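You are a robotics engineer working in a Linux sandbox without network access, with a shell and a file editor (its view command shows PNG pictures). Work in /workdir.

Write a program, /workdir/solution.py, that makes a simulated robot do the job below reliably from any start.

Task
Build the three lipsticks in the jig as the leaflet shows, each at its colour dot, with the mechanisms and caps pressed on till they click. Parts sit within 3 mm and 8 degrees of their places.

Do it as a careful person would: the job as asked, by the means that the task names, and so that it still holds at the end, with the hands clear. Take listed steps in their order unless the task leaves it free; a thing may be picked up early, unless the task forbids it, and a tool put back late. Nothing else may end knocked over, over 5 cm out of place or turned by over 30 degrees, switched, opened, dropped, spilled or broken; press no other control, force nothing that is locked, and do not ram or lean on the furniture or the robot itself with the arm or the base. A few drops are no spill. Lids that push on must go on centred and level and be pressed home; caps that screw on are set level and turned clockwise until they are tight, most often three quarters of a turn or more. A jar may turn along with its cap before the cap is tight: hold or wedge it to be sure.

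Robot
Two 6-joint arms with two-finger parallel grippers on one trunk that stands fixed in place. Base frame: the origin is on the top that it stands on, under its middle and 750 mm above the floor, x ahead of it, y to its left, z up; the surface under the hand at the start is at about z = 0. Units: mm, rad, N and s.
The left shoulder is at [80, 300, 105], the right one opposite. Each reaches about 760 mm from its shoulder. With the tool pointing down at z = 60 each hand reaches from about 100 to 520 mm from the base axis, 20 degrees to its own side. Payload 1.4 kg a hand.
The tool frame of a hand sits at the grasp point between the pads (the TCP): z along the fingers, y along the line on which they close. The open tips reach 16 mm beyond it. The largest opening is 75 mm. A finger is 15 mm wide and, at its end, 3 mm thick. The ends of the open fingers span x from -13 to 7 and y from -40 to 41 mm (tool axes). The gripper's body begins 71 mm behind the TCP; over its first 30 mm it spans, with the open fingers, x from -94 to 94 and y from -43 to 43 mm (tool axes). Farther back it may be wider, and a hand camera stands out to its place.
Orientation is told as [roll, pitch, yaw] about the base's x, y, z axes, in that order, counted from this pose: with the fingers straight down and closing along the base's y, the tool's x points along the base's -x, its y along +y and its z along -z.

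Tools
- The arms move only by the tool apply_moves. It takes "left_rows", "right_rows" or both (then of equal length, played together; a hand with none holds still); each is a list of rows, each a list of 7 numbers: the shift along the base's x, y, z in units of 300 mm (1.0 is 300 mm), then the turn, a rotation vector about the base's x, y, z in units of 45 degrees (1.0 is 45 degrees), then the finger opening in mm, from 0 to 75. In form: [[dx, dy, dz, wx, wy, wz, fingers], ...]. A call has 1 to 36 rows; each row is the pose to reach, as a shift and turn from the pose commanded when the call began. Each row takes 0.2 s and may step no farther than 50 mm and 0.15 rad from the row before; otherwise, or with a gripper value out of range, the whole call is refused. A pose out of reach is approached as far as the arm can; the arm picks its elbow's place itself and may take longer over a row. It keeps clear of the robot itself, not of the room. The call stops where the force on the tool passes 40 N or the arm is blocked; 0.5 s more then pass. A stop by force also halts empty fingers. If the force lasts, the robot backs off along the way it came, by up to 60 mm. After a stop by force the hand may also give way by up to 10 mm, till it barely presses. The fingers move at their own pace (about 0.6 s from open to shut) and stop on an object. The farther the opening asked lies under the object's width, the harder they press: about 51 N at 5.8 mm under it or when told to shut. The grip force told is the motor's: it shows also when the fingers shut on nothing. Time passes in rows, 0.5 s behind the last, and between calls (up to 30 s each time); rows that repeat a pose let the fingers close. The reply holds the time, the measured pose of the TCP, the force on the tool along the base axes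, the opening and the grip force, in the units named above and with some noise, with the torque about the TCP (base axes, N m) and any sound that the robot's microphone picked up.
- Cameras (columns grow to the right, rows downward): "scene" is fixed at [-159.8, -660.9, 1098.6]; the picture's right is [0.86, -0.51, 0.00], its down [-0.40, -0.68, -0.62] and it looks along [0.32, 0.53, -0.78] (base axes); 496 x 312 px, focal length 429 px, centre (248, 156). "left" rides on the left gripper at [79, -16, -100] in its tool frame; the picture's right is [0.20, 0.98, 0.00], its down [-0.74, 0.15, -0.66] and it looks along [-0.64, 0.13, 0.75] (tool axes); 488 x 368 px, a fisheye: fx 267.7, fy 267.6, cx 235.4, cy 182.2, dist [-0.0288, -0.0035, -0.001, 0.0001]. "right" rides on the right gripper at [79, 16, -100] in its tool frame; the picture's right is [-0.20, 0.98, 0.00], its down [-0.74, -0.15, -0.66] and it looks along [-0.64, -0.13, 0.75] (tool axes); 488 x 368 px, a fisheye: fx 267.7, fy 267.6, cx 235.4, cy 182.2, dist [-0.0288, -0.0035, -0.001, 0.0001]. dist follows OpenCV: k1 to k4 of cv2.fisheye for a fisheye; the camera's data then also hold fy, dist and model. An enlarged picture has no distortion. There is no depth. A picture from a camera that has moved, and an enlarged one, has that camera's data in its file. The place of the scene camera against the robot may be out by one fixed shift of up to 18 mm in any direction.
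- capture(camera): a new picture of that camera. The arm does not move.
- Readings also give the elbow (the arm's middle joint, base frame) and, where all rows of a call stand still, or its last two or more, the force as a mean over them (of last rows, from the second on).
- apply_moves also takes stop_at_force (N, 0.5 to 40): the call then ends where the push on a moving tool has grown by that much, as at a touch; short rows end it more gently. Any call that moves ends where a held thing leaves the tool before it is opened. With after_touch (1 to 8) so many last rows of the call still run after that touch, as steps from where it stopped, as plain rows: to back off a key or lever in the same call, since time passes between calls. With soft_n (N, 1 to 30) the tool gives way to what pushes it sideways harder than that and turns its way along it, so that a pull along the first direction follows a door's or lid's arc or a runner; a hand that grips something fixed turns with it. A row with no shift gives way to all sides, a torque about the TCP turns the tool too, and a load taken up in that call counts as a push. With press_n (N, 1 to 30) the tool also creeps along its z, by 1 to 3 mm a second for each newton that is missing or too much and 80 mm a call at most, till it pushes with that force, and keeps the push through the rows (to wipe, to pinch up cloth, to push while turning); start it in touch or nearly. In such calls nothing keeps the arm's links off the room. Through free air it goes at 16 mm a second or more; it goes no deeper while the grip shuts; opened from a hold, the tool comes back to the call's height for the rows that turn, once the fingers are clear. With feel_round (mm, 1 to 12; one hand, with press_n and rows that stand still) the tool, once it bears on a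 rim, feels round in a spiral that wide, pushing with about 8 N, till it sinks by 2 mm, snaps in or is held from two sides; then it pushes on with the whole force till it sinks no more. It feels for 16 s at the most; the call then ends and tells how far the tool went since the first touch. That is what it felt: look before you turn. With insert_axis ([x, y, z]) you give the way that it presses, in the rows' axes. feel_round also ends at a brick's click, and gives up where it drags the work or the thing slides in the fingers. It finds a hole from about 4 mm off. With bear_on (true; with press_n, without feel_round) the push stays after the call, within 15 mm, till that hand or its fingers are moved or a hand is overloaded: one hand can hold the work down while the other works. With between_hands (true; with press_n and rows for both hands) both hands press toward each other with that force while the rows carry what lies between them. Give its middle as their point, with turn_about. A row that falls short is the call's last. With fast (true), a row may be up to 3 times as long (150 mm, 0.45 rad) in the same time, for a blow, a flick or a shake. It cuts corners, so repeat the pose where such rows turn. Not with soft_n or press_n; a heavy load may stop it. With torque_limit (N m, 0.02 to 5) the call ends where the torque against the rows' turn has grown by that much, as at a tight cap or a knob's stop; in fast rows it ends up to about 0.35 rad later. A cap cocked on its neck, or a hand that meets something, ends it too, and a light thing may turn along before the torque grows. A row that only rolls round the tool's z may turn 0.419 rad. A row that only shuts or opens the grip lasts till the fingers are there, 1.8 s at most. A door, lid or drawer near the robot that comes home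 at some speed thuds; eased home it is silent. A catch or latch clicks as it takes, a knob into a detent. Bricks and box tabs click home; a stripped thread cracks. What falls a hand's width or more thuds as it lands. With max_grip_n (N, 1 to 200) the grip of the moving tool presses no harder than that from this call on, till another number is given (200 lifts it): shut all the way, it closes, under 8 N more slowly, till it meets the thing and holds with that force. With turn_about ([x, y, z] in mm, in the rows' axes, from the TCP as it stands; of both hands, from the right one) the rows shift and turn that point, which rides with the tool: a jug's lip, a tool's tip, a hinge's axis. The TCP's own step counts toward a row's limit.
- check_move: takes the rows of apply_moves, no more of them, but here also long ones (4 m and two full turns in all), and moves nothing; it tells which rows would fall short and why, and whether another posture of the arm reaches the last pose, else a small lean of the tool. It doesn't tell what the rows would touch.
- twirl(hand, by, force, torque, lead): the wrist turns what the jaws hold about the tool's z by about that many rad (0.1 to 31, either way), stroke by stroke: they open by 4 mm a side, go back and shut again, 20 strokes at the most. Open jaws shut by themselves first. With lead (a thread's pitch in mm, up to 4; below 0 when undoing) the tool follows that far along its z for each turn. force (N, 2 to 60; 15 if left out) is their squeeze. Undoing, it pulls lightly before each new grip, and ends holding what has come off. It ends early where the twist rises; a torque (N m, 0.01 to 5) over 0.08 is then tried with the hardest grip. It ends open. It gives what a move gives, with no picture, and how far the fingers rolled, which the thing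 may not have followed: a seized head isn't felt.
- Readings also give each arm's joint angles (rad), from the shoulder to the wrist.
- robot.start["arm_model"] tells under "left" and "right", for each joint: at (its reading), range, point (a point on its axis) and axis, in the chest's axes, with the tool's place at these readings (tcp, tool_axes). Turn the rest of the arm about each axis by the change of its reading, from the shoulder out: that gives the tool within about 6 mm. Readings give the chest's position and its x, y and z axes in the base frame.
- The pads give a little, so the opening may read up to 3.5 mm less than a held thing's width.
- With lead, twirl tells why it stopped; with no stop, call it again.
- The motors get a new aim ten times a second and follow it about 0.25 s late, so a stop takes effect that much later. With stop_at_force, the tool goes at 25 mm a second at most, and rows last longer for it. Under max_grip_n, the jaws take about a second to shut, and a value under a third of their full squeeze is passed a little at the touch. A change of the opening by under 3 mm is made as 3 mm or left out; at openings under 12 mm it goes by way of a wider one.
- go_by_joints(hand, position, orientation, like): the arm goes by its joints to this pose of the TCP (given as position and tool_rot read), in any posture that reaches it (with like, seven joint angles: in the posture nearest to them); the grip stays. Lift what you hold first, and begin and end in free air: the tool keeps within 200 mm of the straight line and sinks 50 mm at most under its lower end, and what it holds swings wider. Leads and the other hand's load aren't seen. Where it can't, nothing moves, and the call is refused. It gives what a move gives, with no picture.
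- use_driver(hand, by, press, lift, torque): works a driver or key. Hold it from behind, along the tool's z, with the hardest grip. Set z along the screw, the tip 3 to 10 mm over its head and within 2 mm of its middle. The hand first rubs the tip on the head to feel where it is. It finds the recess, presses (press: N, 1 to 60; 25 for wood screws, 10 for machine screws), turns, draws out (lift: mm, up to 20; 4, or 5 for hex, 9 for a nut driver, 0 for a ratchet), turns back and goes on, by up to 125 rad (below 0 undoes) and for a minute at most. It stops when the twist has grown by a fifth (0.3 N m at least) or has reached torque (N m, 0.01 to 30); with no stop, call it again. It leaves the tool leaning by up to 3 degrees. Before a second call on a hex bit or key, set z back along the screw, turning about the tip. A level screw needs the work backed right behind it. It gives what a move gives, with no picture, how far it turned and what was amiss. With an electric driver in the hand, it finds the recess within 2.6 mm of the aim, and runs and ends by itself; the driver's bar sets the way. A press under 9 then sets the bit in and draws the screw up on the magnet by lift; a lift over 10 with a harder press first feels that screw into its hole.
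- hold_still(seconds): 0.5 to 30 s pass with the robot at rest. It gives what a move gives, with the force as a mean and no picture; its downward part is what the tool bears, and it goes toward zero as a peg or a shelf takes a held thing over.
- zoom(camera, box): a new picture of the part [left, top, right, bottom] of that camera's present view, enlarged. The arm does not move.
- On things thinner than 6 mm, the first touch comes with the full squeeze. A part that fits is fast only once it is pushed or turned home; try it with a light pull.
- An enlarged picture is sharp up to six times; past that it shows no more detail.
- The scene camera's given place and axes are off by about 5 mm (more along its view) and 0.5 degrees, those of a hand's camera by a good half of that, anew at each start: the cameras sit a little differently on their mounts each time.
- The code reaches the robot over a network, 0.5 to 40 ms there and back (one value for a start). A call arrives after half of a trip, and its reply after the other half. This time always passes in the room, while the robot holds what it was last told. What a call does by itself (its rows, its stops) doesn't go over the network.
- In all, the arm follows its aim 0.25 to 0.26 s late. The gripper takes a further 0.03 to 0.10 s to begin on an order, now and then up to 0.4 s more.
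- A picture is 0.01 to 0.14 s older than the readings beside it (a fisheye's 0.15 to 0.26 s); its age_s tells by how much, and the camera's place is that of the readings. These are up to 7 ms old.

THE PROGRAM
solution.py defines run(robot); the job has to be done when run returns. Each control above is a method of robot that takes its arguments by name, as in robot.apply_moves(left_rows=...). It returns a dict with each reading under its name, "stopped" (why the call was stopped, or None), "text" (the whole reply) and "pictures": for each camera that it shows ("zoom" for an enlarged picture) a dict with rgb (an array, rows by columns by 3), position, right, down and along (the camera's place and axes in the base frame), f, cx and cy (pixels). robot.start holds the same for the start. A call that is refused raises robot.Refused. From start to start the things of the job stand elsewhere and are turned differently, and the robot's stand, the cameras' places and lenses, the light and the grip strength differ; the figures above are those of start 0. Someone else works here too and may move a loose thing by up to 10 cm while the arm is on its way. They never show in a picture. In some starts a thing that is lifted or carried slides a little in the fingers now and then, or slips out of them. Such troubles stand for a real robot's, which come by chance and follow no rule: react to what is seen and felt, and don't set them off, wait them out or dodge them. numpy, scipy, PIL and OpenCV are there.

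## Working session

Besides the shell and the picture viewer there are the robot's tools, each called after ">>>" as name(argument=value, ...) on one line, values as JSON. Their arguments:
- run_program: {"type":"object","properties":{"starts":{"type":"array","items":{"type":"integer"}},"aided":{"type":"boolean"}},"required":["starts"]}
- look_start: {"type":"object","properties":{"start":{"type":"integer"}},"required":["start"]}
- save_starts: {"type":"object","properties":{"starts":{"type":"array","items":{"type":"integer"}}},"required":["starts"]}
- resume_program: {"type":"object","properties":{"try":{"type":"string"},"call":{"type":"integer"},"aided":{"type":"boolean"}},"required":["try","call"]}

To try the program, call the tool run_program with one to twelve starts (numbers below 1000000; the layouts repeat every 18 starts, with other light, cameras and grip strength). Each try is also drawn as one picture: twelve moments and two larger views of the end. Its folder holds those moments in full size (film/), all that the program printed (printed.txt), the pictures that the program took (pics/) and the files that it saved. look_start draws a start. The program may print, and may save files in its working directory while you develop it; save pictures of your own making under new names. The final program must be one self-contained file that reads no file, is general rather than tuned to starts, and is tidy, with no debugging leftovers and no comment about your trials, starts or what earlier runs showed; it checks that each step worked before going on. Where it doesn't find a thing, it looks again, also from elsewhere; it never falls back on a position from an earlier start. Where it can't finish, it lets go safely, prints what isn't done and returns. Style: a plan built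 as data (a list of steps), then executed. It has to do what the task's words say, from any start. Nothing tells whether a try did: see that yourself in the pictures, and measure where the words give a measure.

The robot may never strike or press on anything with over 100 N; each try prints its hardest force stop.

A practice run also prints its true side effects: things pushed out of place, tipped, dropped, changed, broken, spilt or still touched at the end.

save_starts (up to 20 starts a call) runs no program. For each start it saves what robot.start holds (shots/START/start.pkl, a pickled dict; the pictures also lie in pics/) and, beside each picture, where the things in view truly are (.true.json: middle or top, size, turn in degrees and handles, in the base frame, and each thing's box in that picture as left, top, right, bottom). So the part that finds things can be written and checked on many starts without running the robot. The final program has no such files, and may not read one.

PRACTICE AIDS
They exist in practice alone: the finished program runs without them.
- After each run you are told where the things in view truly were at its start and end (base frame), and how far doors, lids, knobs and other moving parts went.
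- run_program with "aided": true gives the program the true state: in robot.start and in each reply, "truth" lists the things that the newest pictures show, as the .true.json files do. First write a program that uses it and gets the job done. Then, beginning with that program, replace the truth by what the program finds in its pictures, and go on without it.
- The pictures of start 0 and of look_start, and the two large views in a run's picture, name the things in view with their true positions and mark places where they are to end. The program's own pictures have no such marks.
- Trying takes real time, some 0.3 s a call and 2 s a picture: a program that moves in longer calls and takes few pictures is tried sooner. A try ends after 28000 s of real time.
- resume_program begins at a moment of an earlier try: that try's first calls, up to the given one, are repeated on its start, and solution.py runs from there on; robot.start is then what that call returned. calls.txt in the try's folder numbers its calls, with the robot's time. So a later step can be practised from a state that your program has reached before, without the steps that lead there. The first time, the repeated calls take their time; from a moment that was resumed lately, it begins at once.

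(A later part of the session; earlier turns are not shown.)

>>> run_program(starts=[8,9,10,11,12,13,14,15,16,43])

```text
start 8: the program ran to its end; ended at 837 s after 690 calls; force stops 0; side effects: none; picture: runs/030_start8/film.png
truly, at the start (base frame, mm): red lipstick base middle [248.0, 276.0, 19.0], turned -98.0 degrees; steel weight middle [227.0, -134.0, 10.0], turned -119.0 degrees; pink dummy bullet middle [335.0, -56.0, 20.0], turned -161.0 degrees; gold collar middle [307.0, 267.0, 9.0], turned -98.0 degrees; black lipstick base middle [240.0, 221.0, 19.0], turned -98.0 degrees; steel weight middle [199.0, -183.0, 10.0], turned -119.0 degrees; red dummy bullet middle [449.0, 214.0, 20.0], turned 26.0 degrees; gold collar middle [279.0, -163.0, 9.0], turned -119.0 degrees; teal lipstick base middle [256.0, 331.0, 19.0], turned -98.0 degrees; purple dummy bullet middle [483.0, 244.0, 20.0], turned -71.0 degrees; gold collar middle [225.0, -261.0, 9.0], turned -119.0 degrees; silver mechanism middle [331.0, -192.0, 31.0], turned -119.0 degrees; red lipstick cap middle [359.0, 204.0, 24.0], turned -98.0 degrees; silver mechanism middle [304.0, -241.0, 31.0], turned -119.0 degrees; black lipstick cap middle [374.0, 314.0, 24.0], turned -98.0 degrees; silver mechanism middle [277.0, -290.0, 31.0], turned -119.0 degrees
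truly, at the end (base frame, mm): red lipstick base middle [279.0, 96.0, 23.0], turned -117.0 degrees; gold collar middle [280.0, 96.0, 45.0], turned -118.0 degrees; black lipstick base middle [279.0, 30.0, 23.0], turned -141.0 degrees; red dummy bullet middle [280.0, 30.0, 65.0], turned 1.0 degrees; teal lipstick base middle [279.0, -36.0, 23.0], turned 170.0 degrees; purple dummy bullet middle [279.0, -36.0, 65.0], turned -139.0 degrees; gold collar middle [278.0, -36.0, 45.0], turned -109.0 degrees; silver mechanism middle [279.0, -36.0, 51.0], turned -88.0 degrees; red lipstick cap middle [279.0, 96.0, 69.0], turned -118.0 degrees; black lipstick cap middle [279.0, 30.0, 69.0], turned -149.0 degrees; teal lipstick cap middle [279.0, -36.0, 69.0], turned -149.0 degrees; blue nest middle [260.0, -396.0, 21.0], turned -90.0 degrees; bullet rack middle [390.0, 30.0, 7.0], turned -90.0 degrees; red nest middle [260.0, -508.0, 21.0], turned -90.0 degrees; brass thumb nut middle [322.0, -452.0, 17.0], turned -90.0 degrees; brass thumb nut middle [322.0, -394.0, 17.0], turned -90.0 degrees
SETBACK base teal teal the teal base is not where it was seen

start 9: the program ran to its end; ended at 1036 s after 857 calls; force stops 0; side effects: none; picture: runs/030_start9/film.png
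truly, at the start (base frame, mm): red lipstick base middle [275.0, 259.0, 19.0], turned -81.0 degrees; steel weight middle [238.0, -144.0, 10.0], turned -103.0 degrees; pink dummy bullet middle [183.0, 29.0, 20.0], turned 133.0 degrees; gold collar middle [334.0, 269.0, 9.0], turned -81.0 degrees; black lipstick base middle [284.0, 204.0, 19.0], turned -81.0 degrees; steel weight middle [225.0, -199.0, 10.0], turned -103.0 degrees; red dummy bullet middle [346.0, 117.0, 20.0], turned 168.0 degrees; gold collar middle [296.0, -158.0, 9.0], turned -103.0 degrees; teal lipstick base middle [266.0, 315.0, 19.0], turned -81.0 degrees; steel weight middle [213.0, -253.0, 10.0], turned -103.0 degrees; purple dummy bullet middle [171.0, 271.0, 20.0], turned -41.0 degrees; gold collar middle [271.0, -267.0, 9.0], turned -103.0 degrees; silver mechanism middle [355.0, -171.0, 31.0], turned -103.0 degrees; red lipstick cap middle [402.0, 224.0, 24.0], turned -81.0 degrees; silver mechanism middle [342.0, -226.0, 31.0], turned -103.0 degrees; black lipstick cap middle [384.0, 334.0, 24.0], turned -81.0 degrees
truly, at the end (base frame, mm): red lipstick base middle [279.0, 95.0, 23.0], turned -107.0 degrees; gold collar middle [279.0, 96.0, 45.0], turned -111.0 degrees; black lipstick base middle [279.0, 29.0, 23.0], turned -111.0 degrees; red dummy bullet middle [279.0, 30.0, 65.0], turned 160.0 degrees; gold collar middle [280.0, -36.0, 45.0], turned -74.0 degrees; teal lipstick base middle [279.0, -37.0, 23.0], turned -130.0 degrees; silver mechanism middle [279.0, -37.0, 51.0], turned -73.0 degrees; red lipstick cap middle [279.0, 95.0, 69.0], turned -101.0 degrees; black lipstick cap middle [279.0, 29.0, 69.0], turned -141.0 degrees; teal lipstick cap middle [279.0, -37.0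, 69.0], turned -140.0 degrees; bullet rack middle [390.0, 30.0, 7.0], turned -90.0 degrees; blue nest middle [260.0, -396.0, 21.0], turned -90.0 degrees; red nest middle [260.0, -508.0, 21.0], turned -90.0 degrees; brass thumb nut middle [322.0, -452.0, 17.0], turned -90.0 degrees; brass thumb nut middle [322.0, -394.0, 17.0], turned -90.0 degrees; wooden peg board middle [320.0, -452.0, 14.0], turned -90.0 degrees
SETBACK mechanism  red the mechanism does not go home
SETBACK mechanism  red the mechanism does not go home
SETBACK bullet purple teal the purple bullet does not come into line with its seat

start 10: the program ran to its end; ended at 866 s after 736 calls; force stops 0; side effects: none; picture: runs/030_start10/film.png
truly, at the start (base frame, mm): red lipstick base middle [257.0, 295.0, 19.0], turned -95.0 degrees; steel weight middle [268.0, -165.0, 10.0], turned -84.0 degrees; pink dummy bullet middle [156.0, -33.0, 20.0], turned -94.0 degrees; gold collar middle [317.0, 289.0, 9.0], turned -95.0 degrees; black lipstick base middle [252.0, 239.0, 19.0], turned -95.0 degrees; steel weight middle [274.0, -221.0, 10.0], turned -84.0 degrees; red dummy bullet middle [97.0, 150.0, 20.0], turned -36.0 degrees; gold collar middle [328.0, -159.0, 9.0], turned -84.0 degrees; teal lipstick base middle [262.0, 351.0, 19.0], turned -95.0 degrees; steel weight middle [279.0, -277.0, 10.0], turned -84.0 degrees; purple dummy bullet middle [177.0, 92.0, 20.0], turned -12.0 degrees; gold collar middle [339.0, -271.0, 9.0], turned -84.0 degrees; silver mechanism middle [388.0, -153.0, 31.0], turned -84.0 degrees; red lipstick cap middle [371.0, 228.0, 24.0], turned -95.0 degrees; silver mechanism middle [393.0, -209.0, 31.0], turned -84.0 degrees; black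 lipstick cap middle [382.0, 339.0, 24.0], turned -95.0 degrees
truly, at the end (base frame, mm): red lipstick base middle [279.0, 96.0, 23.0], turned -146.0 degrees; gold collar middle [279.0, 95.0, 45.0], turned -116.0 degrees; black lipstick base middle [279.0, 30.0, 23.0], turned -112.0 degrees; gold collar middle [279.0, -36.0, 45.0], turned -55.0 degrees; teal lipstick base middle [279.0, -36.0, 23.0], turned -169.0 degrees; silver mechanism middle [279.0, -36.0, 51.0], turned -55.0 degrees; red lipstick cap middle [279.0, 96.0, 69.0], turned -125.0 degrees; black lipstick cap middle [279.0, 30.0, 69.0], turned -156.0 degrees; teal lipstick cap middle [279.0, -36.0, 69.0], turned -156.0 degrees; bullet rack middle [390.0, 30.0, 7.0], turned -90.0 degrees; blue nest middle [260.0, -396.0, 21.0], turned -90.0 degrees; red nest middle [260.0, -508.0, 21.0], turned -90.0 degrees; brass thumb nut middle [322.0, -452.0, 17.0], turned -90.0 degrees; brass thumb nut middle [322.0, -394.0, 17.0], turned -90.0 degrees; wooden peg board middle [320.0, -452.0, 14.0], turned -90.0 degrees; bronze bush middle [322.0, -510.0, 24.0], turned -90.0 degrees
SETBACK base teal teal the teal base is not where it was seen
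SETBACK base teal teal the teal base is not where it was seen

start 11: the program ran to its end; ended at 991 s after 755 calls; force stops 0; side effects: none; picture: runs/030_start11/film.png
truly, at the start (base frame, mm): red lipstick base middle [332.0, 192.0, 19.0], turned -104.0 degrees; steel weight middle [213.0, -287.0, 10.0], turned -68.0 degrees; pink dummy bullet middle [379.0, 6.0, 20.0], turned -94.0 degrees; gold collar middle [391.0, 177.0, 9.0], turned -104.0 degrees; black lipstick base middle [319.0, 137.0, 19.0], turned -104.0 degrees; steel weight middle [234.0, -339.0, 10.0], turned -68.0 degrees; red dummy bullet middle [226.0, 207.0, 20.0], turned -3.0 degrees; gold collar middle [269.0, -264.0, 9.0], turned -68.0 degrees; teal lipstick base middle [346.0, 246.0, 19.0], turned -104.0 degrees; steel weight middle [256.0, -391.0, 10.0], turned -68.0 degrees; purple dummy bullet middle [191.0, -32.0, 20.0], turned -12.0 degrees; gold collar middle [311.0, -368.0, 9.0], turned -68.0 degrees; silver mechanism middle [324.0, -241.0, 31.0], turned -68.0 degrees; red lipstick cap middle [436.0, 109.0, 24.0], turned -104.0 degrees; silver mechanism middle [345.0, -293.0, 31.0], turned -68.0 degrees; black lipstick cap middle [462.0, 217.0, 24.0], turned -104.0 degrees
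truly, at the end (base frame, mm): red lipstick base middle [279.0, -4.0, 23.0], turned -143.0 degrees; pink dummy bullet middle [280.0, -5.0, 65.0], turned -111.0 degrees; gold collar middle [279.0, -136.0, 45.0], turned -142.0 degrees; black lipstick base middle [279.0, -70.0, 23.0], turned -140.0 degrees; red dummy bullet middle [279.0, -70.0, 65.0], turned 2.0 degrees; teal lipstick base middle [279.0, -136.0, 23.0], turned -152.0 degrees; red lipstick cap middle [279.0, -5.0, 69.0], turned -126.0 degrees; black lipstick cap middle [279.0, -70.0, 69.0], turned -155.0 degrees; silver mechanism middle [279.0, -136.0, 51.0], turned -17.0 degrees; teal lipstick cap middle [279.0, -136.0, 69.0], turned -143.0 degrees; blue nest middle [260.0, -496.0, 21.0], turned -90.0 degrees; bullet rack middle [406.0, -55.0, 7.0], turned -93.0 degrees; brass thumb nut middle [322.0, -494.0, 17.0], turned -90.0 degrees; blue parts tray middle [290.0, -316.0, 6.0], turned -68.0 degrees; brass thumb nut middle [322.0, -552.0, 17.0], turned -90.0 degrees; yellow die spring middle [384.0, -494.0, 39.0], turned -90.0 degrees

start 12: the program ran to its end; ended at 832 s after 795 calls; force stops 0; side effects: none; picture: runs/030_start12/film.png
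truly, at the start (base frame, mm): steel weight middle [190.0, 76.0, 10.0], turned -112.0 degrees; pink dummy bullet middle [153.0, 263.0, 20.0], turned -11.0 degrees; gold collar middle [206.0, 509.0, 9.0], turned -121.0 degrees; steel weight middle [169.0, 24.0, 10.0], turned -112.0 degrees; red dummy bullet middle [406.0, 396.0, 20.0], turned 135.0 degrees; gold collar middle [246.0, 54.0, 9.0], turned -112.0 degrees; teal lipstick base middle [183.0, 588.0, 19.0], turned -121.0 degrees; steel weight middle [149.0, -28.0, 10.0], turned -112.0 degrees; purple dummy bullet middle [337.0, 204.0, 20.0], turned 75.0 degrees; gold collar middle [205.0, -50.0, 9.0], turned -112.0 degrees; silver mechanism middle [302.0, 32.0, 31.0], turned -112.0 degrees; red lipstick cap middle [229.0, 430.0, 24.0], turned -121.0 degrees; silver mechanism middle [281.0, -20.0, 31.0], turned -112.0 degrees; black lipstick cap middle [286.0, 526.0, 24.0], turned -121.0 degrees; silver mechanism middle [260.0, -72.0, 31.0], turned -112.0 degrees; teal lipstick cap middle [257.0, 478.0, 24.0], turned -121.0 degrees
truly, at the end (base frame, mm): red lipstick base middle [279.0, 296.0, 23.0], turned 173.0 degrees; gold collar middle [279.0, 297.0, 45.0], turned 178.0 degrees; black lipstick base middle [279.0, 230.0, 23.0], turned 157.0 degrees; red dummy bullet middle [279.0, 230.0, 65.0], turned 87.0 degrees; teal lipstick base middle [280.0, 164.0, 23.0], turned 138.0 degrees; purple dummy bullet middle [279.0, 164.0, 65.0], turned 39.0 degrees; gold collar middle [280.0, 164.0, 45.0], turned -73.0 degrees; silver mechanism middle [279.0, 296.0, 51.0], turned -74.0 degrees; red lipstick cap middle [279.0, 296.0, 69.0], turned -162.0 degrees; black lipstick cap middle [279.0, 230.0, 69.0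], turned 150.0 degrees; silver mechanism middle [280.0, 164.0, 51.0], turned -81.0 degrees; teal lipstick cap middle [280.0, 164.0, 69.0], turned 168.0 degrees; bullet rack middle [390.0, 230.0, 7.0], turned -90.0 degrees; blue parts tray middle [225.0, 2.0, 6.0], turned -112.0 degrees; red nest middle [260.0, -308.0, 21.0], turned -90.0 degrees; bronze bush middle [322.0, -310.0, 24.0], turned -90.0 degrees
SETBACK cap black black the black cap is not where it was seen

start 13: the program ran to its end; ended at 836 s after 711 calls; force stops 0; side effects: none; picture: runs/030_start13/film.png
truly, at the start (base frame, mm): red lipstick base middle [156.0, 40.0, 19.0], turned -66.0 degrees; steel weight middle [265.0, -358.0, 10.0], turned -90.0 degrees; pink dummy bullet middle [338.0, -213.0, 20.0], turned 34.0 degrees; gold collar middle [211.0, 65.0, 9.0], turned -66.0 degrees; black lipstick base middle [179.0, -11.0, 19.0], turned -66.0 degrees; steel weight middle [264.0, -414.0, 10.0], turned -90.0 degrees; red dummy bullet middle [194.0, -293.0, 20.0], turned 146.0 degrees; gold collar middle [325.0, -358.0, 9.0], turned -90.0 degrees; teal lipstick base middle [133.0, 91.0, 19.0], turned -66.0 degrees; steel weight middle [264.0, -470.0, 10.0], turned -90.0 degrees; gold collar middle [324.0, -470.0, 9.0], turned -90.0 degrees; silver mechanism middle [385.0, -359.0, 31.0], turned -90.0 degrees; red lipstick cap middle [289.0, 38.0, 24.0], turned -66.0 degrees; silver mechanism middle [384.0, -415.0, 31.0], turned -90.0 degrees; black lipstick cap middle [243.0, 140.0, 24.0], turned -66.0 degrees; silver mechanism middle [384.0, -471.0, 31.0], turned -90.0 degrees
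truly, at the end (base frame, mm): red lipstick base middle [279.0, -104.0, 23.0], turned -95.0 degrees; gold collar middle [279.0, -236.0, 45.0], turned -106.0 degrees; black lipstick base middle [280.0, -170.0, 23.0], turned -102.0 degrees; gold collar middle [279.0, -104.0, 45.0], turned -38.0 degrees; teal lipstick base middle [279.0, -236.0, 23.0], turned -132.0 degrees; gold collar middle [280.0, -170.0, 45.0], turned -39.0 degrees; red lipstick cap middle [279.0, -104.0, 69.0], turned -65.0 degrees; silver mechanism middle [280.0, -170.0, 51.0], turned -43.0 degrees; black lipstick cap middle [243.0, 140.0, 24.0], turned -66.0 degrees; silver mechanism middle [279.0, -236.0, 51.0], turned -40.0 degrees; teal lipstick cap middle [266.0, 89.0, 24.0], turned -66.0 degrees; white shell tray middle [211.0, 65.0, 6.0], turned -66.0 degrees; bullet rack middle [390.0, -170.0, 7.0], turned -90.0 degrees
SETBACK cap black black the right arm stays 9 mm short of its goal
SETBACK cap black black the right arm stays 11 mm short of its goal
SETBACK cap black black the right arm stays 10 mm short of its goal
SETBACK cap black black the right arm stays 8 mm short of its goal
SETBACK cap black black the right arm stays 10 mm short of its goal
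SETBACK cap black black the right arm stays 10 mm short of its goal
SETBACK cap black black the right arm stays 16 mm short of its goal
SETBACK cap black black the right arm stays 8 mm short of its goal
GAVE UP too many setbacks

start 14: the program ran to its end; ended at 887 s after 749 calls; force stops 0; side effects: none; picture: runs/030_start14/film.png
truly, at the start (base frame, mm): red lipstick base middle [254.0, 275.0, 19.0], turned -94.0 degrees; steel weight middle [226.0, -142.0, 10.0], turned -88.0 degrees; pink dummy bullet middle [398.0, 145.0, 20.0], turned -149.0 degrees; gold collar middle [314.0, 271.0, 9.0], turned -94.0 degrees; black lipstick base middle [250.0, 219.0, 19.0], turned -94.0 degrees; steel weight middle [229.0, -198.0, 10.0], turned -88.0 degrees; red dummy bullet middle [156.0, -186.0, 20.0], turned -56.0 degrees; gold collar middle [286.0, -139.0, 9.0], turned -88.0 degrees; teal lipstick base middle [258.0, 331.0, 19.0], turned -94.0 degrees; steel weight middle [231.0, -254.0, 10.0], turned -88.0 degrees; purple dummy bullet middle [53.0, 144.0, 20.0], turned 138.0 degrees; gold collar middle [291.0, -251.0, 9.0], turned -88.0 degrees; silver mechanism middle [346.0, -137.0, 31.0], turned -88.0 degrees; red lipstick cap middle [369.0, 210.0, 24.0], turned -94.0 degrees; silver mechanism middle [349.0, -193.0, 31.0], turned -88.0 degrees; black lipstick cap middle [378.0, 322.0, 24.0], turned -94.0 degrees
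truly, at the end (base frame, mm): red lipstick base middle [229.0, 96.0, 23.0], turned -156.0 degrees; pink dummy bullet middle [229.0, 95.0, 65.0], turned 178.0 degrees; gold collar middle [229.0, 95.0, 45.0], turned -144.0 degrees; black lipstick base middle [229.0, 30.0, 23.0], turned -127.0 degrees; gold collar middle [229.0, -37.0, 45.0], turned -67.0 degrees; teal lipstick base middle [229.0, -37.0, 23.0], turned -168.0 degrees; gold collar middle [229.0, 30.0, 45.0], turned -39.0 degrees; silver mechanism middle [229.0, -37.0, 51.0], turned -57.0 degrees; red lipstick cap middle [229.0, 96.0, 69.0], turned -125.0 degrees; black lipstick cap middle [229.0, 30.0, 69.0], turned -155.0 degrees; teal lipstick cap middle [229.0, -37.0, 69.0], turned -144.0 degrees; bullet rack middle [340.0, 30.0, 7.0], turned -90.0 degrees; blue nest middle [210.0, -396.0, 21.0], turned -90.0 degrees; brass thumb nut middle [272.0, -452.0, 17.0], turned -90.0 degrees; brass thumb nut middle [272.0, -394.0, 17.0], turned -90.0 degrees; red nest middle [210.0, -508.0, 21.0], turned -90.0 degrees
SETBACK cap black black the black cap does not come into line with its seat

start 15: the program ran to its end; ended at 848 s after 699 calls; force stops 0; side effects: none; picture: runs/030_start15/film.png
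truly, at the start (base frame, mm): red lipstick base middle [205.0, 180.0, 19.0], turned -78.0 degrees; steel weight middle [204.0, -277.0, 10.0], turned -85.0 degrees; pink dummy bullet middle [340.0, -75.0, 20.0], turned -171.0 degrees; gold collar middle [264.0, 192.0, 9.0], turned -78.0 degrees; black lipstick base middle [217.0, 125.0, 19.0], turned -78.0 degrees; steel weight middle [209.0, -332.0, 10.0], turned -85.0 degrees; red dummy bullet middle [405.0, -259.0, 20.0], turned -169.0 degrees; gold collar middle [264.0, -272.0, 9.0], turned -85.0 degrees; teal lipstick base middle [194.0, 235.0, 19.0], turned -78.0 degrees; steel weight middle [213.0, -388.0, 10.0], turned -85.0 degrees; purple dummy bullet middle [479.0, -425.0, 20.0], turned -111.0 degrees; gold collar middle [273.0, -383.0, 9.0], turned -85.0 degrees; silver mechanism middle [324.0, -267.0, 31.0], turned -85.0 degrees; red lipstick cap middle [334.0, 150.0, 24.0], turned -78.0 degrees; silver mechanism middle [328.0, -322.0, 31.0], turned -85.0 degrees; black lipstick cap middle [311.0, 260.0, 24.0], turned -78.0 degrees
truly, at the end (base frame, mm): gold collar middle [279.0, -136.0, 45.0], turned -110.0 degrees; teal lipstick base middle [279.0, -136.0, 23.0], turned -157.0 degrees; red lipstick cap middle [279.0, -4.0, 69.0], turned -98.0 degrees; black lipstick cap middle [279.0, -70.0, 69.0], turned -138.0 degrees; silver mechanism middle [279.0, -136.0, 51.0], turned -28.0 degrees; teal lipstick cap middle [279.0, -136.0, 69.0], turned -119.0 degrees; bullet rack middle [390.0, -70.0, 7.0], turned -90.0 degrees; blue nest middle [260.0, -496.0, 21.0], turned -90.0 degrees; brass thumb nut middle [322.0, -494.0, 17.0], turned -90.0 degrees; blue parts tray middle [269.0, -327.0,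 6.0], turned -85.0 degrees; yellow die spring middle [384.0, -494.0, 39.0], turned -90.0 degrees; brass thumb nut middle [322.0, -552.0, 17.0], turned -90.0 degrees; wooden peg board middle [320.0, -552.0, 14.0], turned -90.0 degrees; red nest middle [260.0, -608.0, 21.0], turned -90.0 degrees; yellow die spring middle [384.0, -552.0, 39.0], turned -90.0 degrees; bronze bush middle [322.0, -610.0, 24.0], turned -90.0 degrees

start 16: the program ran to its end; ended at 845 s after 902 calls; force stops 0; side effects: none; picture: runs/030_start16/film.png
truly, at the start (base frame, mm): red lipstick base middle [156.0, 475.0, 19.0], turned -79.0 degrees; steel weight middle [309.0, 36.0, 10.0], turned -97.0 degrees; pink dummy bullet middle [79.0, 3.0, 20.0], turned 38.0 degrees; gold collar middle [215.0, 486.0, 9.0], turned -79.0 degrees; black lipstick base middle [167.0, 420.0, 19.0], turned -79.0 degrees; steel weight middle [302.0, -19.0, 10.0], turned -97.0 degrees; red dummy bullet middle [457.0, 411.0, 20.0], turned -111.0 degrees; gold collar middle [368.0, 28.0, 9.0], turned -97.0 degrees; teal lipstick base middle [146.0, 530.0, 19.0], turned -79.0 degrees; steel weight middle [294.0, -75.0, 10.0], turned -97.0 degrees; purple dummy bullet middle [133.0, 268.0, 20.0], turned 77.0 degrees; gold collar middle [354.0, -83.0, 9.0], turned -97.0 degrees; silver mechanism middle [428.0, 21.0, 31.0], turned -97.0 degrees; red lipstick cap middle [285.0, 442.0, 24.0], turned -79.0 degrees; silver mechanism middle [421.0, -35.0, 31.0], turned -97.0 degrees; black lipstick cap middle [264.0, 552.0, 24.0], turned -79.0 degrees
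truly, at the end (base frame, mm): red lipstick base middle [279.0, 296.0, 23.0], turned -151.0 degrees; gold collar middle [279.0, 296.0, 45.0], turned -141.0 degrees; black lipstick base middle [280.0, 230.0, 23.0], turned 168.0 degrees; teal lipstick base middle [279.0, 164.0, 23.0], turned 179.0 degrees; gold collar middle [279.0, 163.0, 45.0], turned -77.0 degrees; silver mechanism middle [279.0, 296.0, 51.0], turned -43.0 degrees; red lipstick cap middle [279.0, 296.0, 69.0], turned -100.0 degrees; black lipstick cap middle [280.0, 230.0, 69.0], turned -150.0 degrees; silver mechanism middle [279.0, 164.0, 51.0], turned -78.0 degrees; teal lipstick cap middle [279.0, 164.0, 69.0], turned -150.0 degrees; bullet rack middle [390.0, 230.0, 7.0], turned -90.0 degrees; red nest middle [260.0, -308.0, 21.0], turned -90.0 degrees; bronze bush middle [322.0, -310.0, 24.0], turned -90.0 degrees; black punch middle [400.0, -435.0, 25.0], turned -90.0 degrees; blue parts tray middle [361.0, -27.0, 6.0], turned -97.0 degrees; punch block middle [400.0, -490.0, 17.0], turned -90.0 degrees

start 43: the program ran to its end; ended at 859 s after 721 calls; force stops 0; side effects: none; picture: runs/030_start43/film.png
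truly, at the start (base frame, mm): red lipstick base middle [249.0, 255.0, 19.0], turned -81.0 degrees; steel weight middle [255.0, -187.0, 10.0], turned -89.0 degrees; pink dummy bullet middle [340.0, 46.0, 20.0], turned 75.0 degrees; gold collar middle [309.0, 264.0, 9.0], turned -81.0 degrees; black lipstick base middle [258.0, 199.0, 19.0], turned -81.0 degrees; steel weight middle [256.0, -243.0, 10.0], turned -89.0 degrees; red dummy bullet middle [339.0, 88.0, 20.0], turned 145.0 degrees; gold collar middle [315.0, -186.0, 9.0], turned -89.0 degrees; teal lipstick base middle [240.0, 310.0, 19.0], turned -81.0 degrees; steel weight middle [257.0, -299.0, 10.0], turned -89.0 degrees; purple dummy bullet middle [90.0, -11.0, 20.0], turned -21.0 degrees; gold collar middle [317.0, -298.0, 9.0], turned -89.0 degrees; silver mechanism middle [375.0, -185.0, 31.0], turned -89.0 degrees; red lipstick cap middle [377.0, 218.0, 24.0], turned -81.0 degrees; silver mechanism middle [376.0, -241.0, 31.0], turned -89.0 degrees; black lipstick cap middle [359.0, 329.0, 24.0], turned -81.0 degrees
truly, at the end (base frame, mm): red lipstick base middle [279.0, 96.0, 23.0], turned -118.0 degrees; pink dummy bullet middle [279.0, 96.0, 65.0], turned 58.0 degrees; gold collar middle [280.0, 96.0, 45.0], turned -109.0 degrees; black lipstick base middle [279.0, 30.0, 23.0], turned -113.0 degrees; red dummy bullet middle [280.0, 29.0, 65.0], turned 142.0 degrees; gold collar middle [279.0, -36.0, 45.0], turned -47.0 degrees; teal lipstick base middle [279.0, -36.0, 23.0], turned -109.0 degrees; silver mechanism middle [279.0, -36.0, 51.0], turned -57.0 degrees; red lipstick cap middle [279.0, 96.0, 69.0], turned -112.0 degrees; black lipstick cap middle [279.0, 30.0, 69.0], turned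 -130.0 degrees; teal lipstick cap middle [279.0, -36.0, 69.0], turned -140.0 degrees; bullet rack middle [390.0, 30.0, 7.0], turned -90.0 degrees; blue nest middle [260.0, -396.0, 21.0], turned -90.0 degrees; red nest middle [260.0, -508.0, 21.0], turned -90.0 degrees; brass thumb nut middle [322.0, -452.0, 17.0], turned -90.0 degrees; brass thumb nut middle [322.0, -394.0, 17.0], turned -90.0 degrees
SETBACK base black black the black base is not where it was seen
SETBACK base black black the black base is not where it was seen
```

```bash
cd /workdir; sed -n '/^STEP 15 /,$p' runs/030_start13/log.txt | cut -c1-200 | grep -v "^    v" | tail -75
```

```text
  #624 r x2 ask [ 0.51 -0.13 -9.27] got [0. 0. 0.] F [ 0.1  0.8 -0.3] w 42.5 {'stop_at_force': 15}  
SETBACK the right arm stays 9 mm short of its goal
  PICK black cap [242. 146.   1.] right tilt 15 swing 2 cost 1.4 call 626
  #627 r x3 ask [-5.99 -5.01 -0.76] got [ -7.67 -11.84   0.47] F [1.4 2.2 1.6] w 42.5   
  #628 r x3 ask [  1.21   8.23 -55.01] got [  0.06   3.78 -54.1 ] F [-0.3  0.  -0.2] w 42.5   
  #630 r x4 ask [  0.22   1.87 -22.19] got [  0.1    0.45 -24.8 ] F [-0.4  0.7  0.6] w 42.5 {'stop_at_force': 15}  
  #632 r x4 ask [  0.16  -0.33 -28.53] got [  1.08  -0.52 -16.48] F [1.1 2.3 0.1] w 42.5 {'stop_at_force': 15}  
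  #633 r x3 ask [ -0.66  -0.27 -12.16] got [-0.28 -0.16 -1.38] F [ 0.5  0.4 -0.1] w 42.5 {'stop_at_force': 15}  
  #634 r x3 ask [ -0.45  -0.22 -10.77] got [-0.  -0.1  0. ] F [0.6 1.2 0.5] w 42.5 {'stop_at_force': 15}  
  #635 r x3 ask [ -0.45  -0.15 -10.77] got [0. 0. 0.] F [0.9 1.2 0.3] w 42.5 {'stop_at_force': 15}  
SETBACK the right arm stays 11 mm short of its goal
  PICK black cap [240. 144.   1.] right tilt 15 swing 12 cost 1.4 call 637
  #638 r x4 ask [-0.4  -0.73 -0.95] got [-0.56 -1.59 -3.57] F [0.3 1.9 0.5] w 42.5   
  #639 r x3 ask [ -0.31   2.21 -51.14] got [ -0.     1.26 -44.51] F [-0.3 -0.5  0.3] w 42.5   
  #640 r x2 ask [-0.06 -0.57 -5.72] got [ 0.12 -1.5  -6.2 ] F [-1.5 -1.3 -0.8] w 42.5   
  #642 r x4 ask [ -0.28   1.34 -20.79] got [ -1.44   0.46 -23.79] F [1.5 4.  0.5] w 42.5 {'stop_at_force': 15}  
  #643 r x2 ask [ 0.96 -0.16  2.94] got [ 1.34 -0.4   2.28] F [1.1 2.9 0.9] w 42.5 {'stop_at_force': 15}  
  #645 r x4 ask [  0.69   0.11 -29.17] got [ -0.41  -1.2  -18.92] F [-0.5  0.5 -0.9] w 42.5 {'stop_at_force': 15}  
  #646 r x2 ask [  0.76   0.43 -10.2 ] got [-0.  -0.   0.1] F [-0.2  0.4 -0.1] w 42.5 {'stop_at_force': 15}  
  #647 r x3 ask [  0.76   0.43 -10.3 ] got [ 0.   0.  -0.1] F [-0.1  0.8  0. ] w 42.5 {'stop_at_force': 15}  
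  #648 r x2 ask [  0.76   0.43 -10.2 ] got [0. 0. 0.] F [-0.4  0.5  0.4] w 42.5 {'stop_at_force': 15}  
SETBACK the right arm stays 10 mm short of its goal
  PICK black cap [240. 144.   1.] right tilt 15 swing 2 cost 1.4 call 650
  #651 r x4 ask [-3.05 -3.65 -2.67] got [-0.49  0.39 -4.27] F [ 1.2  0.5 -0.8] w 42.5   
  #652 r x3 ask [ -2.61  -1.36 -49.74] got [ -5.81 -11.05 -50.43] F [ 0.8  2.  -0.5] w 42.5   
  #653 r x2 ask [2.4  5.05 1.17] got [1.97 3.52 1.92] F [0.2 0.  0.1] w 42.5   
  #654 r x2 ask [ 1.    2.62 -1.3 ] got [ 1.09  2.54 -1.4 ] F [-0.5  0.3  0.6] w 42.5   
  #656 r x4 ask [  0.41   2.03 -21.68] got [  0.13   0.68 -25.15] F [ 0.   0.  -0.4] w 42.5 {'stop_at_force': 15}  
  #657 r x2 ask [0.33 0.1  3.22] got [0.84 1.36 6.26] F [-0.4 -1.6 -2.3] w 42.5 {'stop_at_force': 15}  
  #659 r x5 ask [  0.17  -0.21 -32.31] got [ -0.71  -2.29 -23.41] F [-0.6  1.7  0. ] w 42.5 {'stop_at_force': 15}  
  #660 r x2 ask [ 0.68  0.83 -8.73] got [-0.   -0.11 -0.2 ] F [0.2 0.3 0.7] w 42.5 {'stop_at_force': 15}  
  #661 r x2 ask [ 0.68  0.89 -8.53] got [0.   0.01 0.04] F [ 0.5  0.4 -0.2] w 42.5 {'stop_at_force': 15}  
  #662 r x2 ask [ 0.68  0.89 -8.54] got [0. 0. 0.] F [0.4 1.3 0. ] w 42.5 {'stop_at_force': 15}  
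SETBACK the right arm stays 8 mm short of its goal
  PICK black cap [241. 144.   1.] right tilt 15 swing 12 cost 1.4 call 664
  #665 r x4 ask [ -4.71 -13.47  -4.05] got [ -8.88 -29.81  -6.07] F [-1.1 -4.5 -2.2] w 42.5   
  #666 r x3 ask [  3.48  16.97 -49.94] got [  4.27  15.65 -46.83] F [-0.7 -0.1  0. ] w 42.5   
  #668 r x4 ask [ -0.58   0.4  -25.58] got [ -2.13  -1.39 -30.76] F [-0.1  1.3 -0.5] w 42.5 {'stop_at_force': 15}  
  #669 r x2 ask [1.24 0.27 5.51] got [0.53 0.67 7.07] F [ 0.7 -0.7  0.7] w 42.5 {'stop_at_force': 15}  
  #671 r x5 ask [  1.85  -0.15 -32.77] got [  0.63  -0.28 -20.82] F [0.2 0.2 1. ] w 42.5 {'stop_at_force': 15}  
  #672 r x3 ask [  0.87  -0.43 -12.09] got [ 0.59 -0.53 -1.44] F [1.1 3.9 0.2] w 42.5 {'stop_at_force': 15}  
  #673 r x3 ask [  0.45  -0.1  -10.61] got [-0.76 -0.25 -0.79] F [ 1.   0.7 -0.5] w 42.5 {'stop_at_force': 15}  
  #674 r x2 ask [ 1.01  0.03 -9.81] got [0. 0. 0.] F [0.5 0.8 0.6] w 42.5 {'stop_at_force': 15}  
SETBACK the right arm stays 10 mm short of its goal
  PICK black cap [241. 144.   1.] right tilt 15 swing 12 cost 1.4 call 676
  #677 r x3 ask [ 2.09  2.63 -1.45] got [ 2.39  2.79 -1.57] F [0.  0.4 1.5] w 42.5   
  #678 r x3 ask [ -0.72   1.77 -53.94] got [  0.58  -0.66 -47.2 ] F [ 0.  -0.4  0.1] w 42.5   
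  #679 r x2 ask [-0.76  0.45 -5.34] got [-0.57 -0.13 -7.94] F [1.4 4.1 1.6] w 42.5   
  #681 r x3 ask [ -0.48   1.3  -18.88] got [ -0.34   0.76 -22.1 ] F [ 0.3  1.5 -0.1] w 42.5 {'stop_at_force': 15}  
  #682 r x2 ask [-0.02 -0.34  3.16] got [-0.39 -0.08  1.04] F [-0.1  0.2  0.1] w 42.5 {'stop_at_force': 15}  
  #684 r x4 ask [ -0.05  -0.4  -28.79] got [ -0.72  -0.11 -18.2 ] F [1.2 1.7 0.7] w 42.5 {'stop_at_force': 15}  
  #685 r x3 ask [  0.52  -0.69 -10.69] got [ 0.48 -0.29 -0.09] F [ 0.1 -0.4  0. ] w 42.5 {'stop_at_force': 15}  
  #686 r x3 ask [  0.17  -0.48 -10.59] got [0. 0. 0.] F [-0.3  1.  -0.3] w 42.5 {'stop_at_force': 15}  
  #687 r x3 ask [  0.17  -0.48 -10.59] got [-0.01  0.01  0.02] F [ 0.1  0.8 -0.2] w 42.5 {'stop_at_force': 15}  
SETBACK the right arm stays 10 mm short of its goal
  PICK black cap [241. 144.   1.] right tilt 15 swing 12 cost 1.4 call 689
  #690 r x3 ask [0.09 1.63 3.05] got [-0.47  1.87  4.93] F [ 0.3 -0.2 -0.3] w 42.5   
  #691 r x3 ask [  0.18   1.87 -55.94] got [ -0.4    0.74 -51.36] F [ 0.5  0.1 -0.3] w 42.5   
  #693 r x4 ask [  0.82  -0.   -24.88] got [  1.05  -1.62 -27.02] F [-0.2  1.2 -0.5] w 42.5 {'stop_at_force': 15}  
  #695 r x4 ask [  1.41  -0.26 -28.66] got [  2.21   0.18 -12.7 ] F [-0.7 -1.5 -0.1] w 42.5 {'stop_at_force': 15}  
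  #696 r x3 ask [ -0.64  -0.53 -16.08] got [-0.09  0.1   0.1 ] F [ 0.2  0.4 -0.7] w 42.5 {'stop_at_force': 15}  
  #697 r x3 ask [ -0.57  -0.6  -16.18] got [-0.  -0.1  0. ] F [ 0.7 -0.3  0.1] w 42.5 {'stop_at_force': 15}  
  #698 r x3 ask [ -0.57  -0.53 -16.18] got [0. 0. 0.] F [-0.3 -0.1  0.2] w 42.5 {'stop_at_force': 15}  
SETBACK the right arm stays 16 mm short of its goal
  PICK black cap [241. 144.   1.] right tilt 15 swing 12 cost 1.4 call 700
  #701 r x3 ask [-2.31 -0.37  1.25] got [-1.01 -0.71  0.05] F [ 0.3  1.3 -0.1] w 42.5   
  #702 r x3 ask [ -1.72   2.27 -52.34] got [ -0.82   1.55 -44.67] F [-1.3 -4.9 -1.4] w 42.5   
  #703 r x2 ask [-0.41 -0.73 -6.86] got [ 0.05 -1.17 -7.79] F [-1.3 -1.1 -0.3] w 42.5   
  #705 r x4 ask [ -0.68   0.7  -20.38] got [ -0.89  -1.3  -25.69] F [1.3 1.1 0.8] w 42.5 {'stop_at_force': 15}  
  #706 r x2 ask [0.26 0.55 5.4 ] got [0.36 0.64 4.55] F [ 0.4 -0.2 -0.4] w 42.5 {'stop_at_force': 15}  
  #708 r x4 ask [ -0.77   0.52 -29.81] got [ -1.01  -0.71 -20.66] F [0.8 3.6 1.3] w 42.5 {'stop_at_force': 15}  
  #709 r x2 ask [ 0.23  0.29 -9.23] got [ 0.1  -0.22 -0.49] F [-0.4  1.   0.2] w 42.5 {'stop_at_force': 15}  
  #710 r x2 ask [ 0.16  0.42 -8.73] got [0. 0. 0.] F [-0.5  0.8  0. ] w 42.5 {'stop_at_force': 15}  
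  #711 r x2 ask [ 0.16  0.42 -8.73] got [0. 0. 0.] F [0.8 0.9 0.3] w 42.5 {'stop_at_force': 15}  
SETBACK the right arm stays 8 mm short of its goal
```

View /workdir/runs/030_start13/film.png

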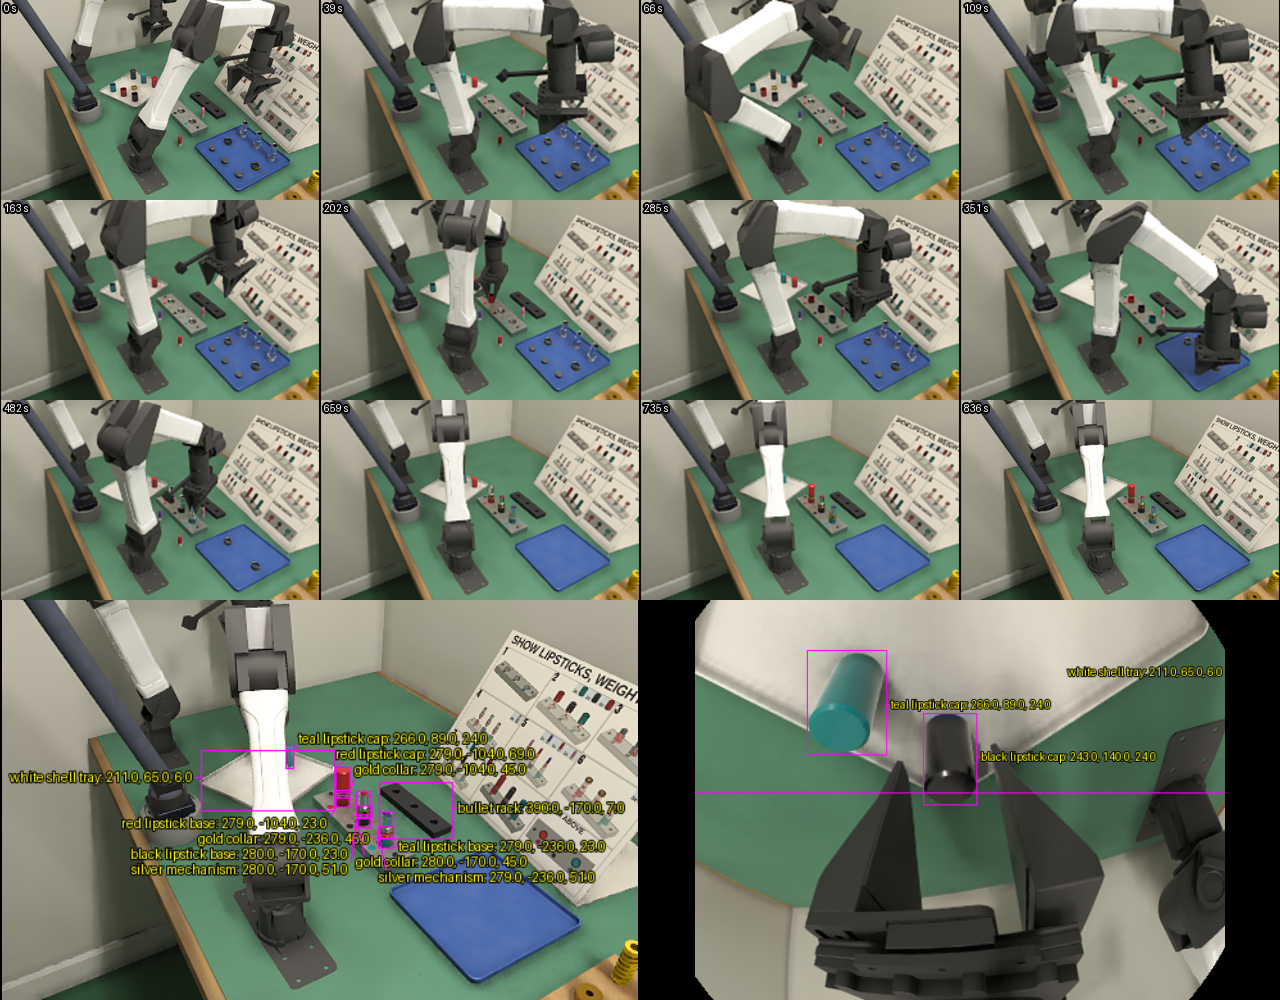

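```bash
cd /workdir; awk '/^#688 /,/^#690 /' runs/030_start13/texts.txt | cut -c1-400 | grep -v "^left_\|chest" | head -40; awk '/^#695 /,/^#698 /' runs/030_start13/texts.txt | cut -c1-400 | grep -v "^left_\|chest"; awk '/^#689 /,/^#690 /' runs/030_start13/texts.txt | grep left_
```

```text
#688 apply_moves []
clock: 813.0
right_position: [232.3, 160.3, 153.0]
right_tool_rot: [-0.058, -0.428, 1.463]
right_wrist_force: [-1.4, -3.4, -2.4]
right_moment: [0.03, -0.03, -0.02]
right_width: 42.5
right_grasp_force: 0.0
right_joint angles: [1.218, 0.716, 0.0, 0.75, 1.246, 1.525, -0.223]
right_elbow: [127.0, -118.9, 304.0]
right joints allow a turn about the tool's z of: [2.269, -1.745]
#689 check_move []
every row is in reach
#690 apply_moves []
#695 apply_moves [('stop_at_force', 15)]
clock: 820.1
right_position: [234.1, 164.7, 65.8]
right_tool_rot: [-0.04, -0.365, 1.459]
right_wrist_force: [-0.7, -1.5, -0.1]
right_moment: [-0.06, 0.01, -0.02]
right_width: 42.5
right_grasp_force: 0.0
right_joint angles: [1.216, 0.744, 0.0, 1.04, 0.993, 1.524, -0.227]
right_elbow: [128.9, -113.8, 299.1]
right hand out of reach, approached as far as the arm can: row 2 (row 2: the arm would meet the other arm; short by 5.0 mm and 0.0 rad)
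right joints allow a turn about the tool's z of: [0.0, -1.745]
#696 apply_moves [('stop_at_force', 15)]
clock: 820.9
right_position: [234.0, 164.8, 65.9]
right_tool_rot: [-0.04, -0.365, 1.459]
right_wrist_force: [0.2, 0.4, -0.7]
right_moment: [-0.02, 0.0, 0.0]
right_width: 42.5
right_grasp_force: 0.1
right_joint angles: [1.216, 0.744, 0.0, 1.04, 0.993, 1.524, -0.227]
right_elbow: [128.9, -113.8, 299.1]
right hand out of reach, approached as far as the arm can: row 1 (row 1: the arm would meet the other arm; short by 9.0 mm and 0.0 rad)
right joints allow a turn about the tool's z of: [0.0, -1.745]
#697 apply_moves [('stop_at_force', 15)]
clock: 821.6
right_position: [234.0, 164.7, 65.9]
right_tool_rot: [-0.04, -0.365, 1.459]
right_wrist_force: [0.7, -0.3, 0.1]
right_moment: [0.02, 0.05, -0.01]
right_width: 42.5
right_grasp_force: 0.0
right_joint angles: [1.216, 0.744, 0.0, 1.04, 0.993, 1.524, -0.227]
right_elbow: [128.9, -113.8, 299.1]
right hand out of reach, approached as far as the arm can: row 1 (row 1: the arm would meet the other arm; short by 8.0 mm and 0.0 rad)
right joints allow a turn about the tool's z of: [0.0, -1.745]
#698 apply_moves [('stop_at_force', 15)]
```

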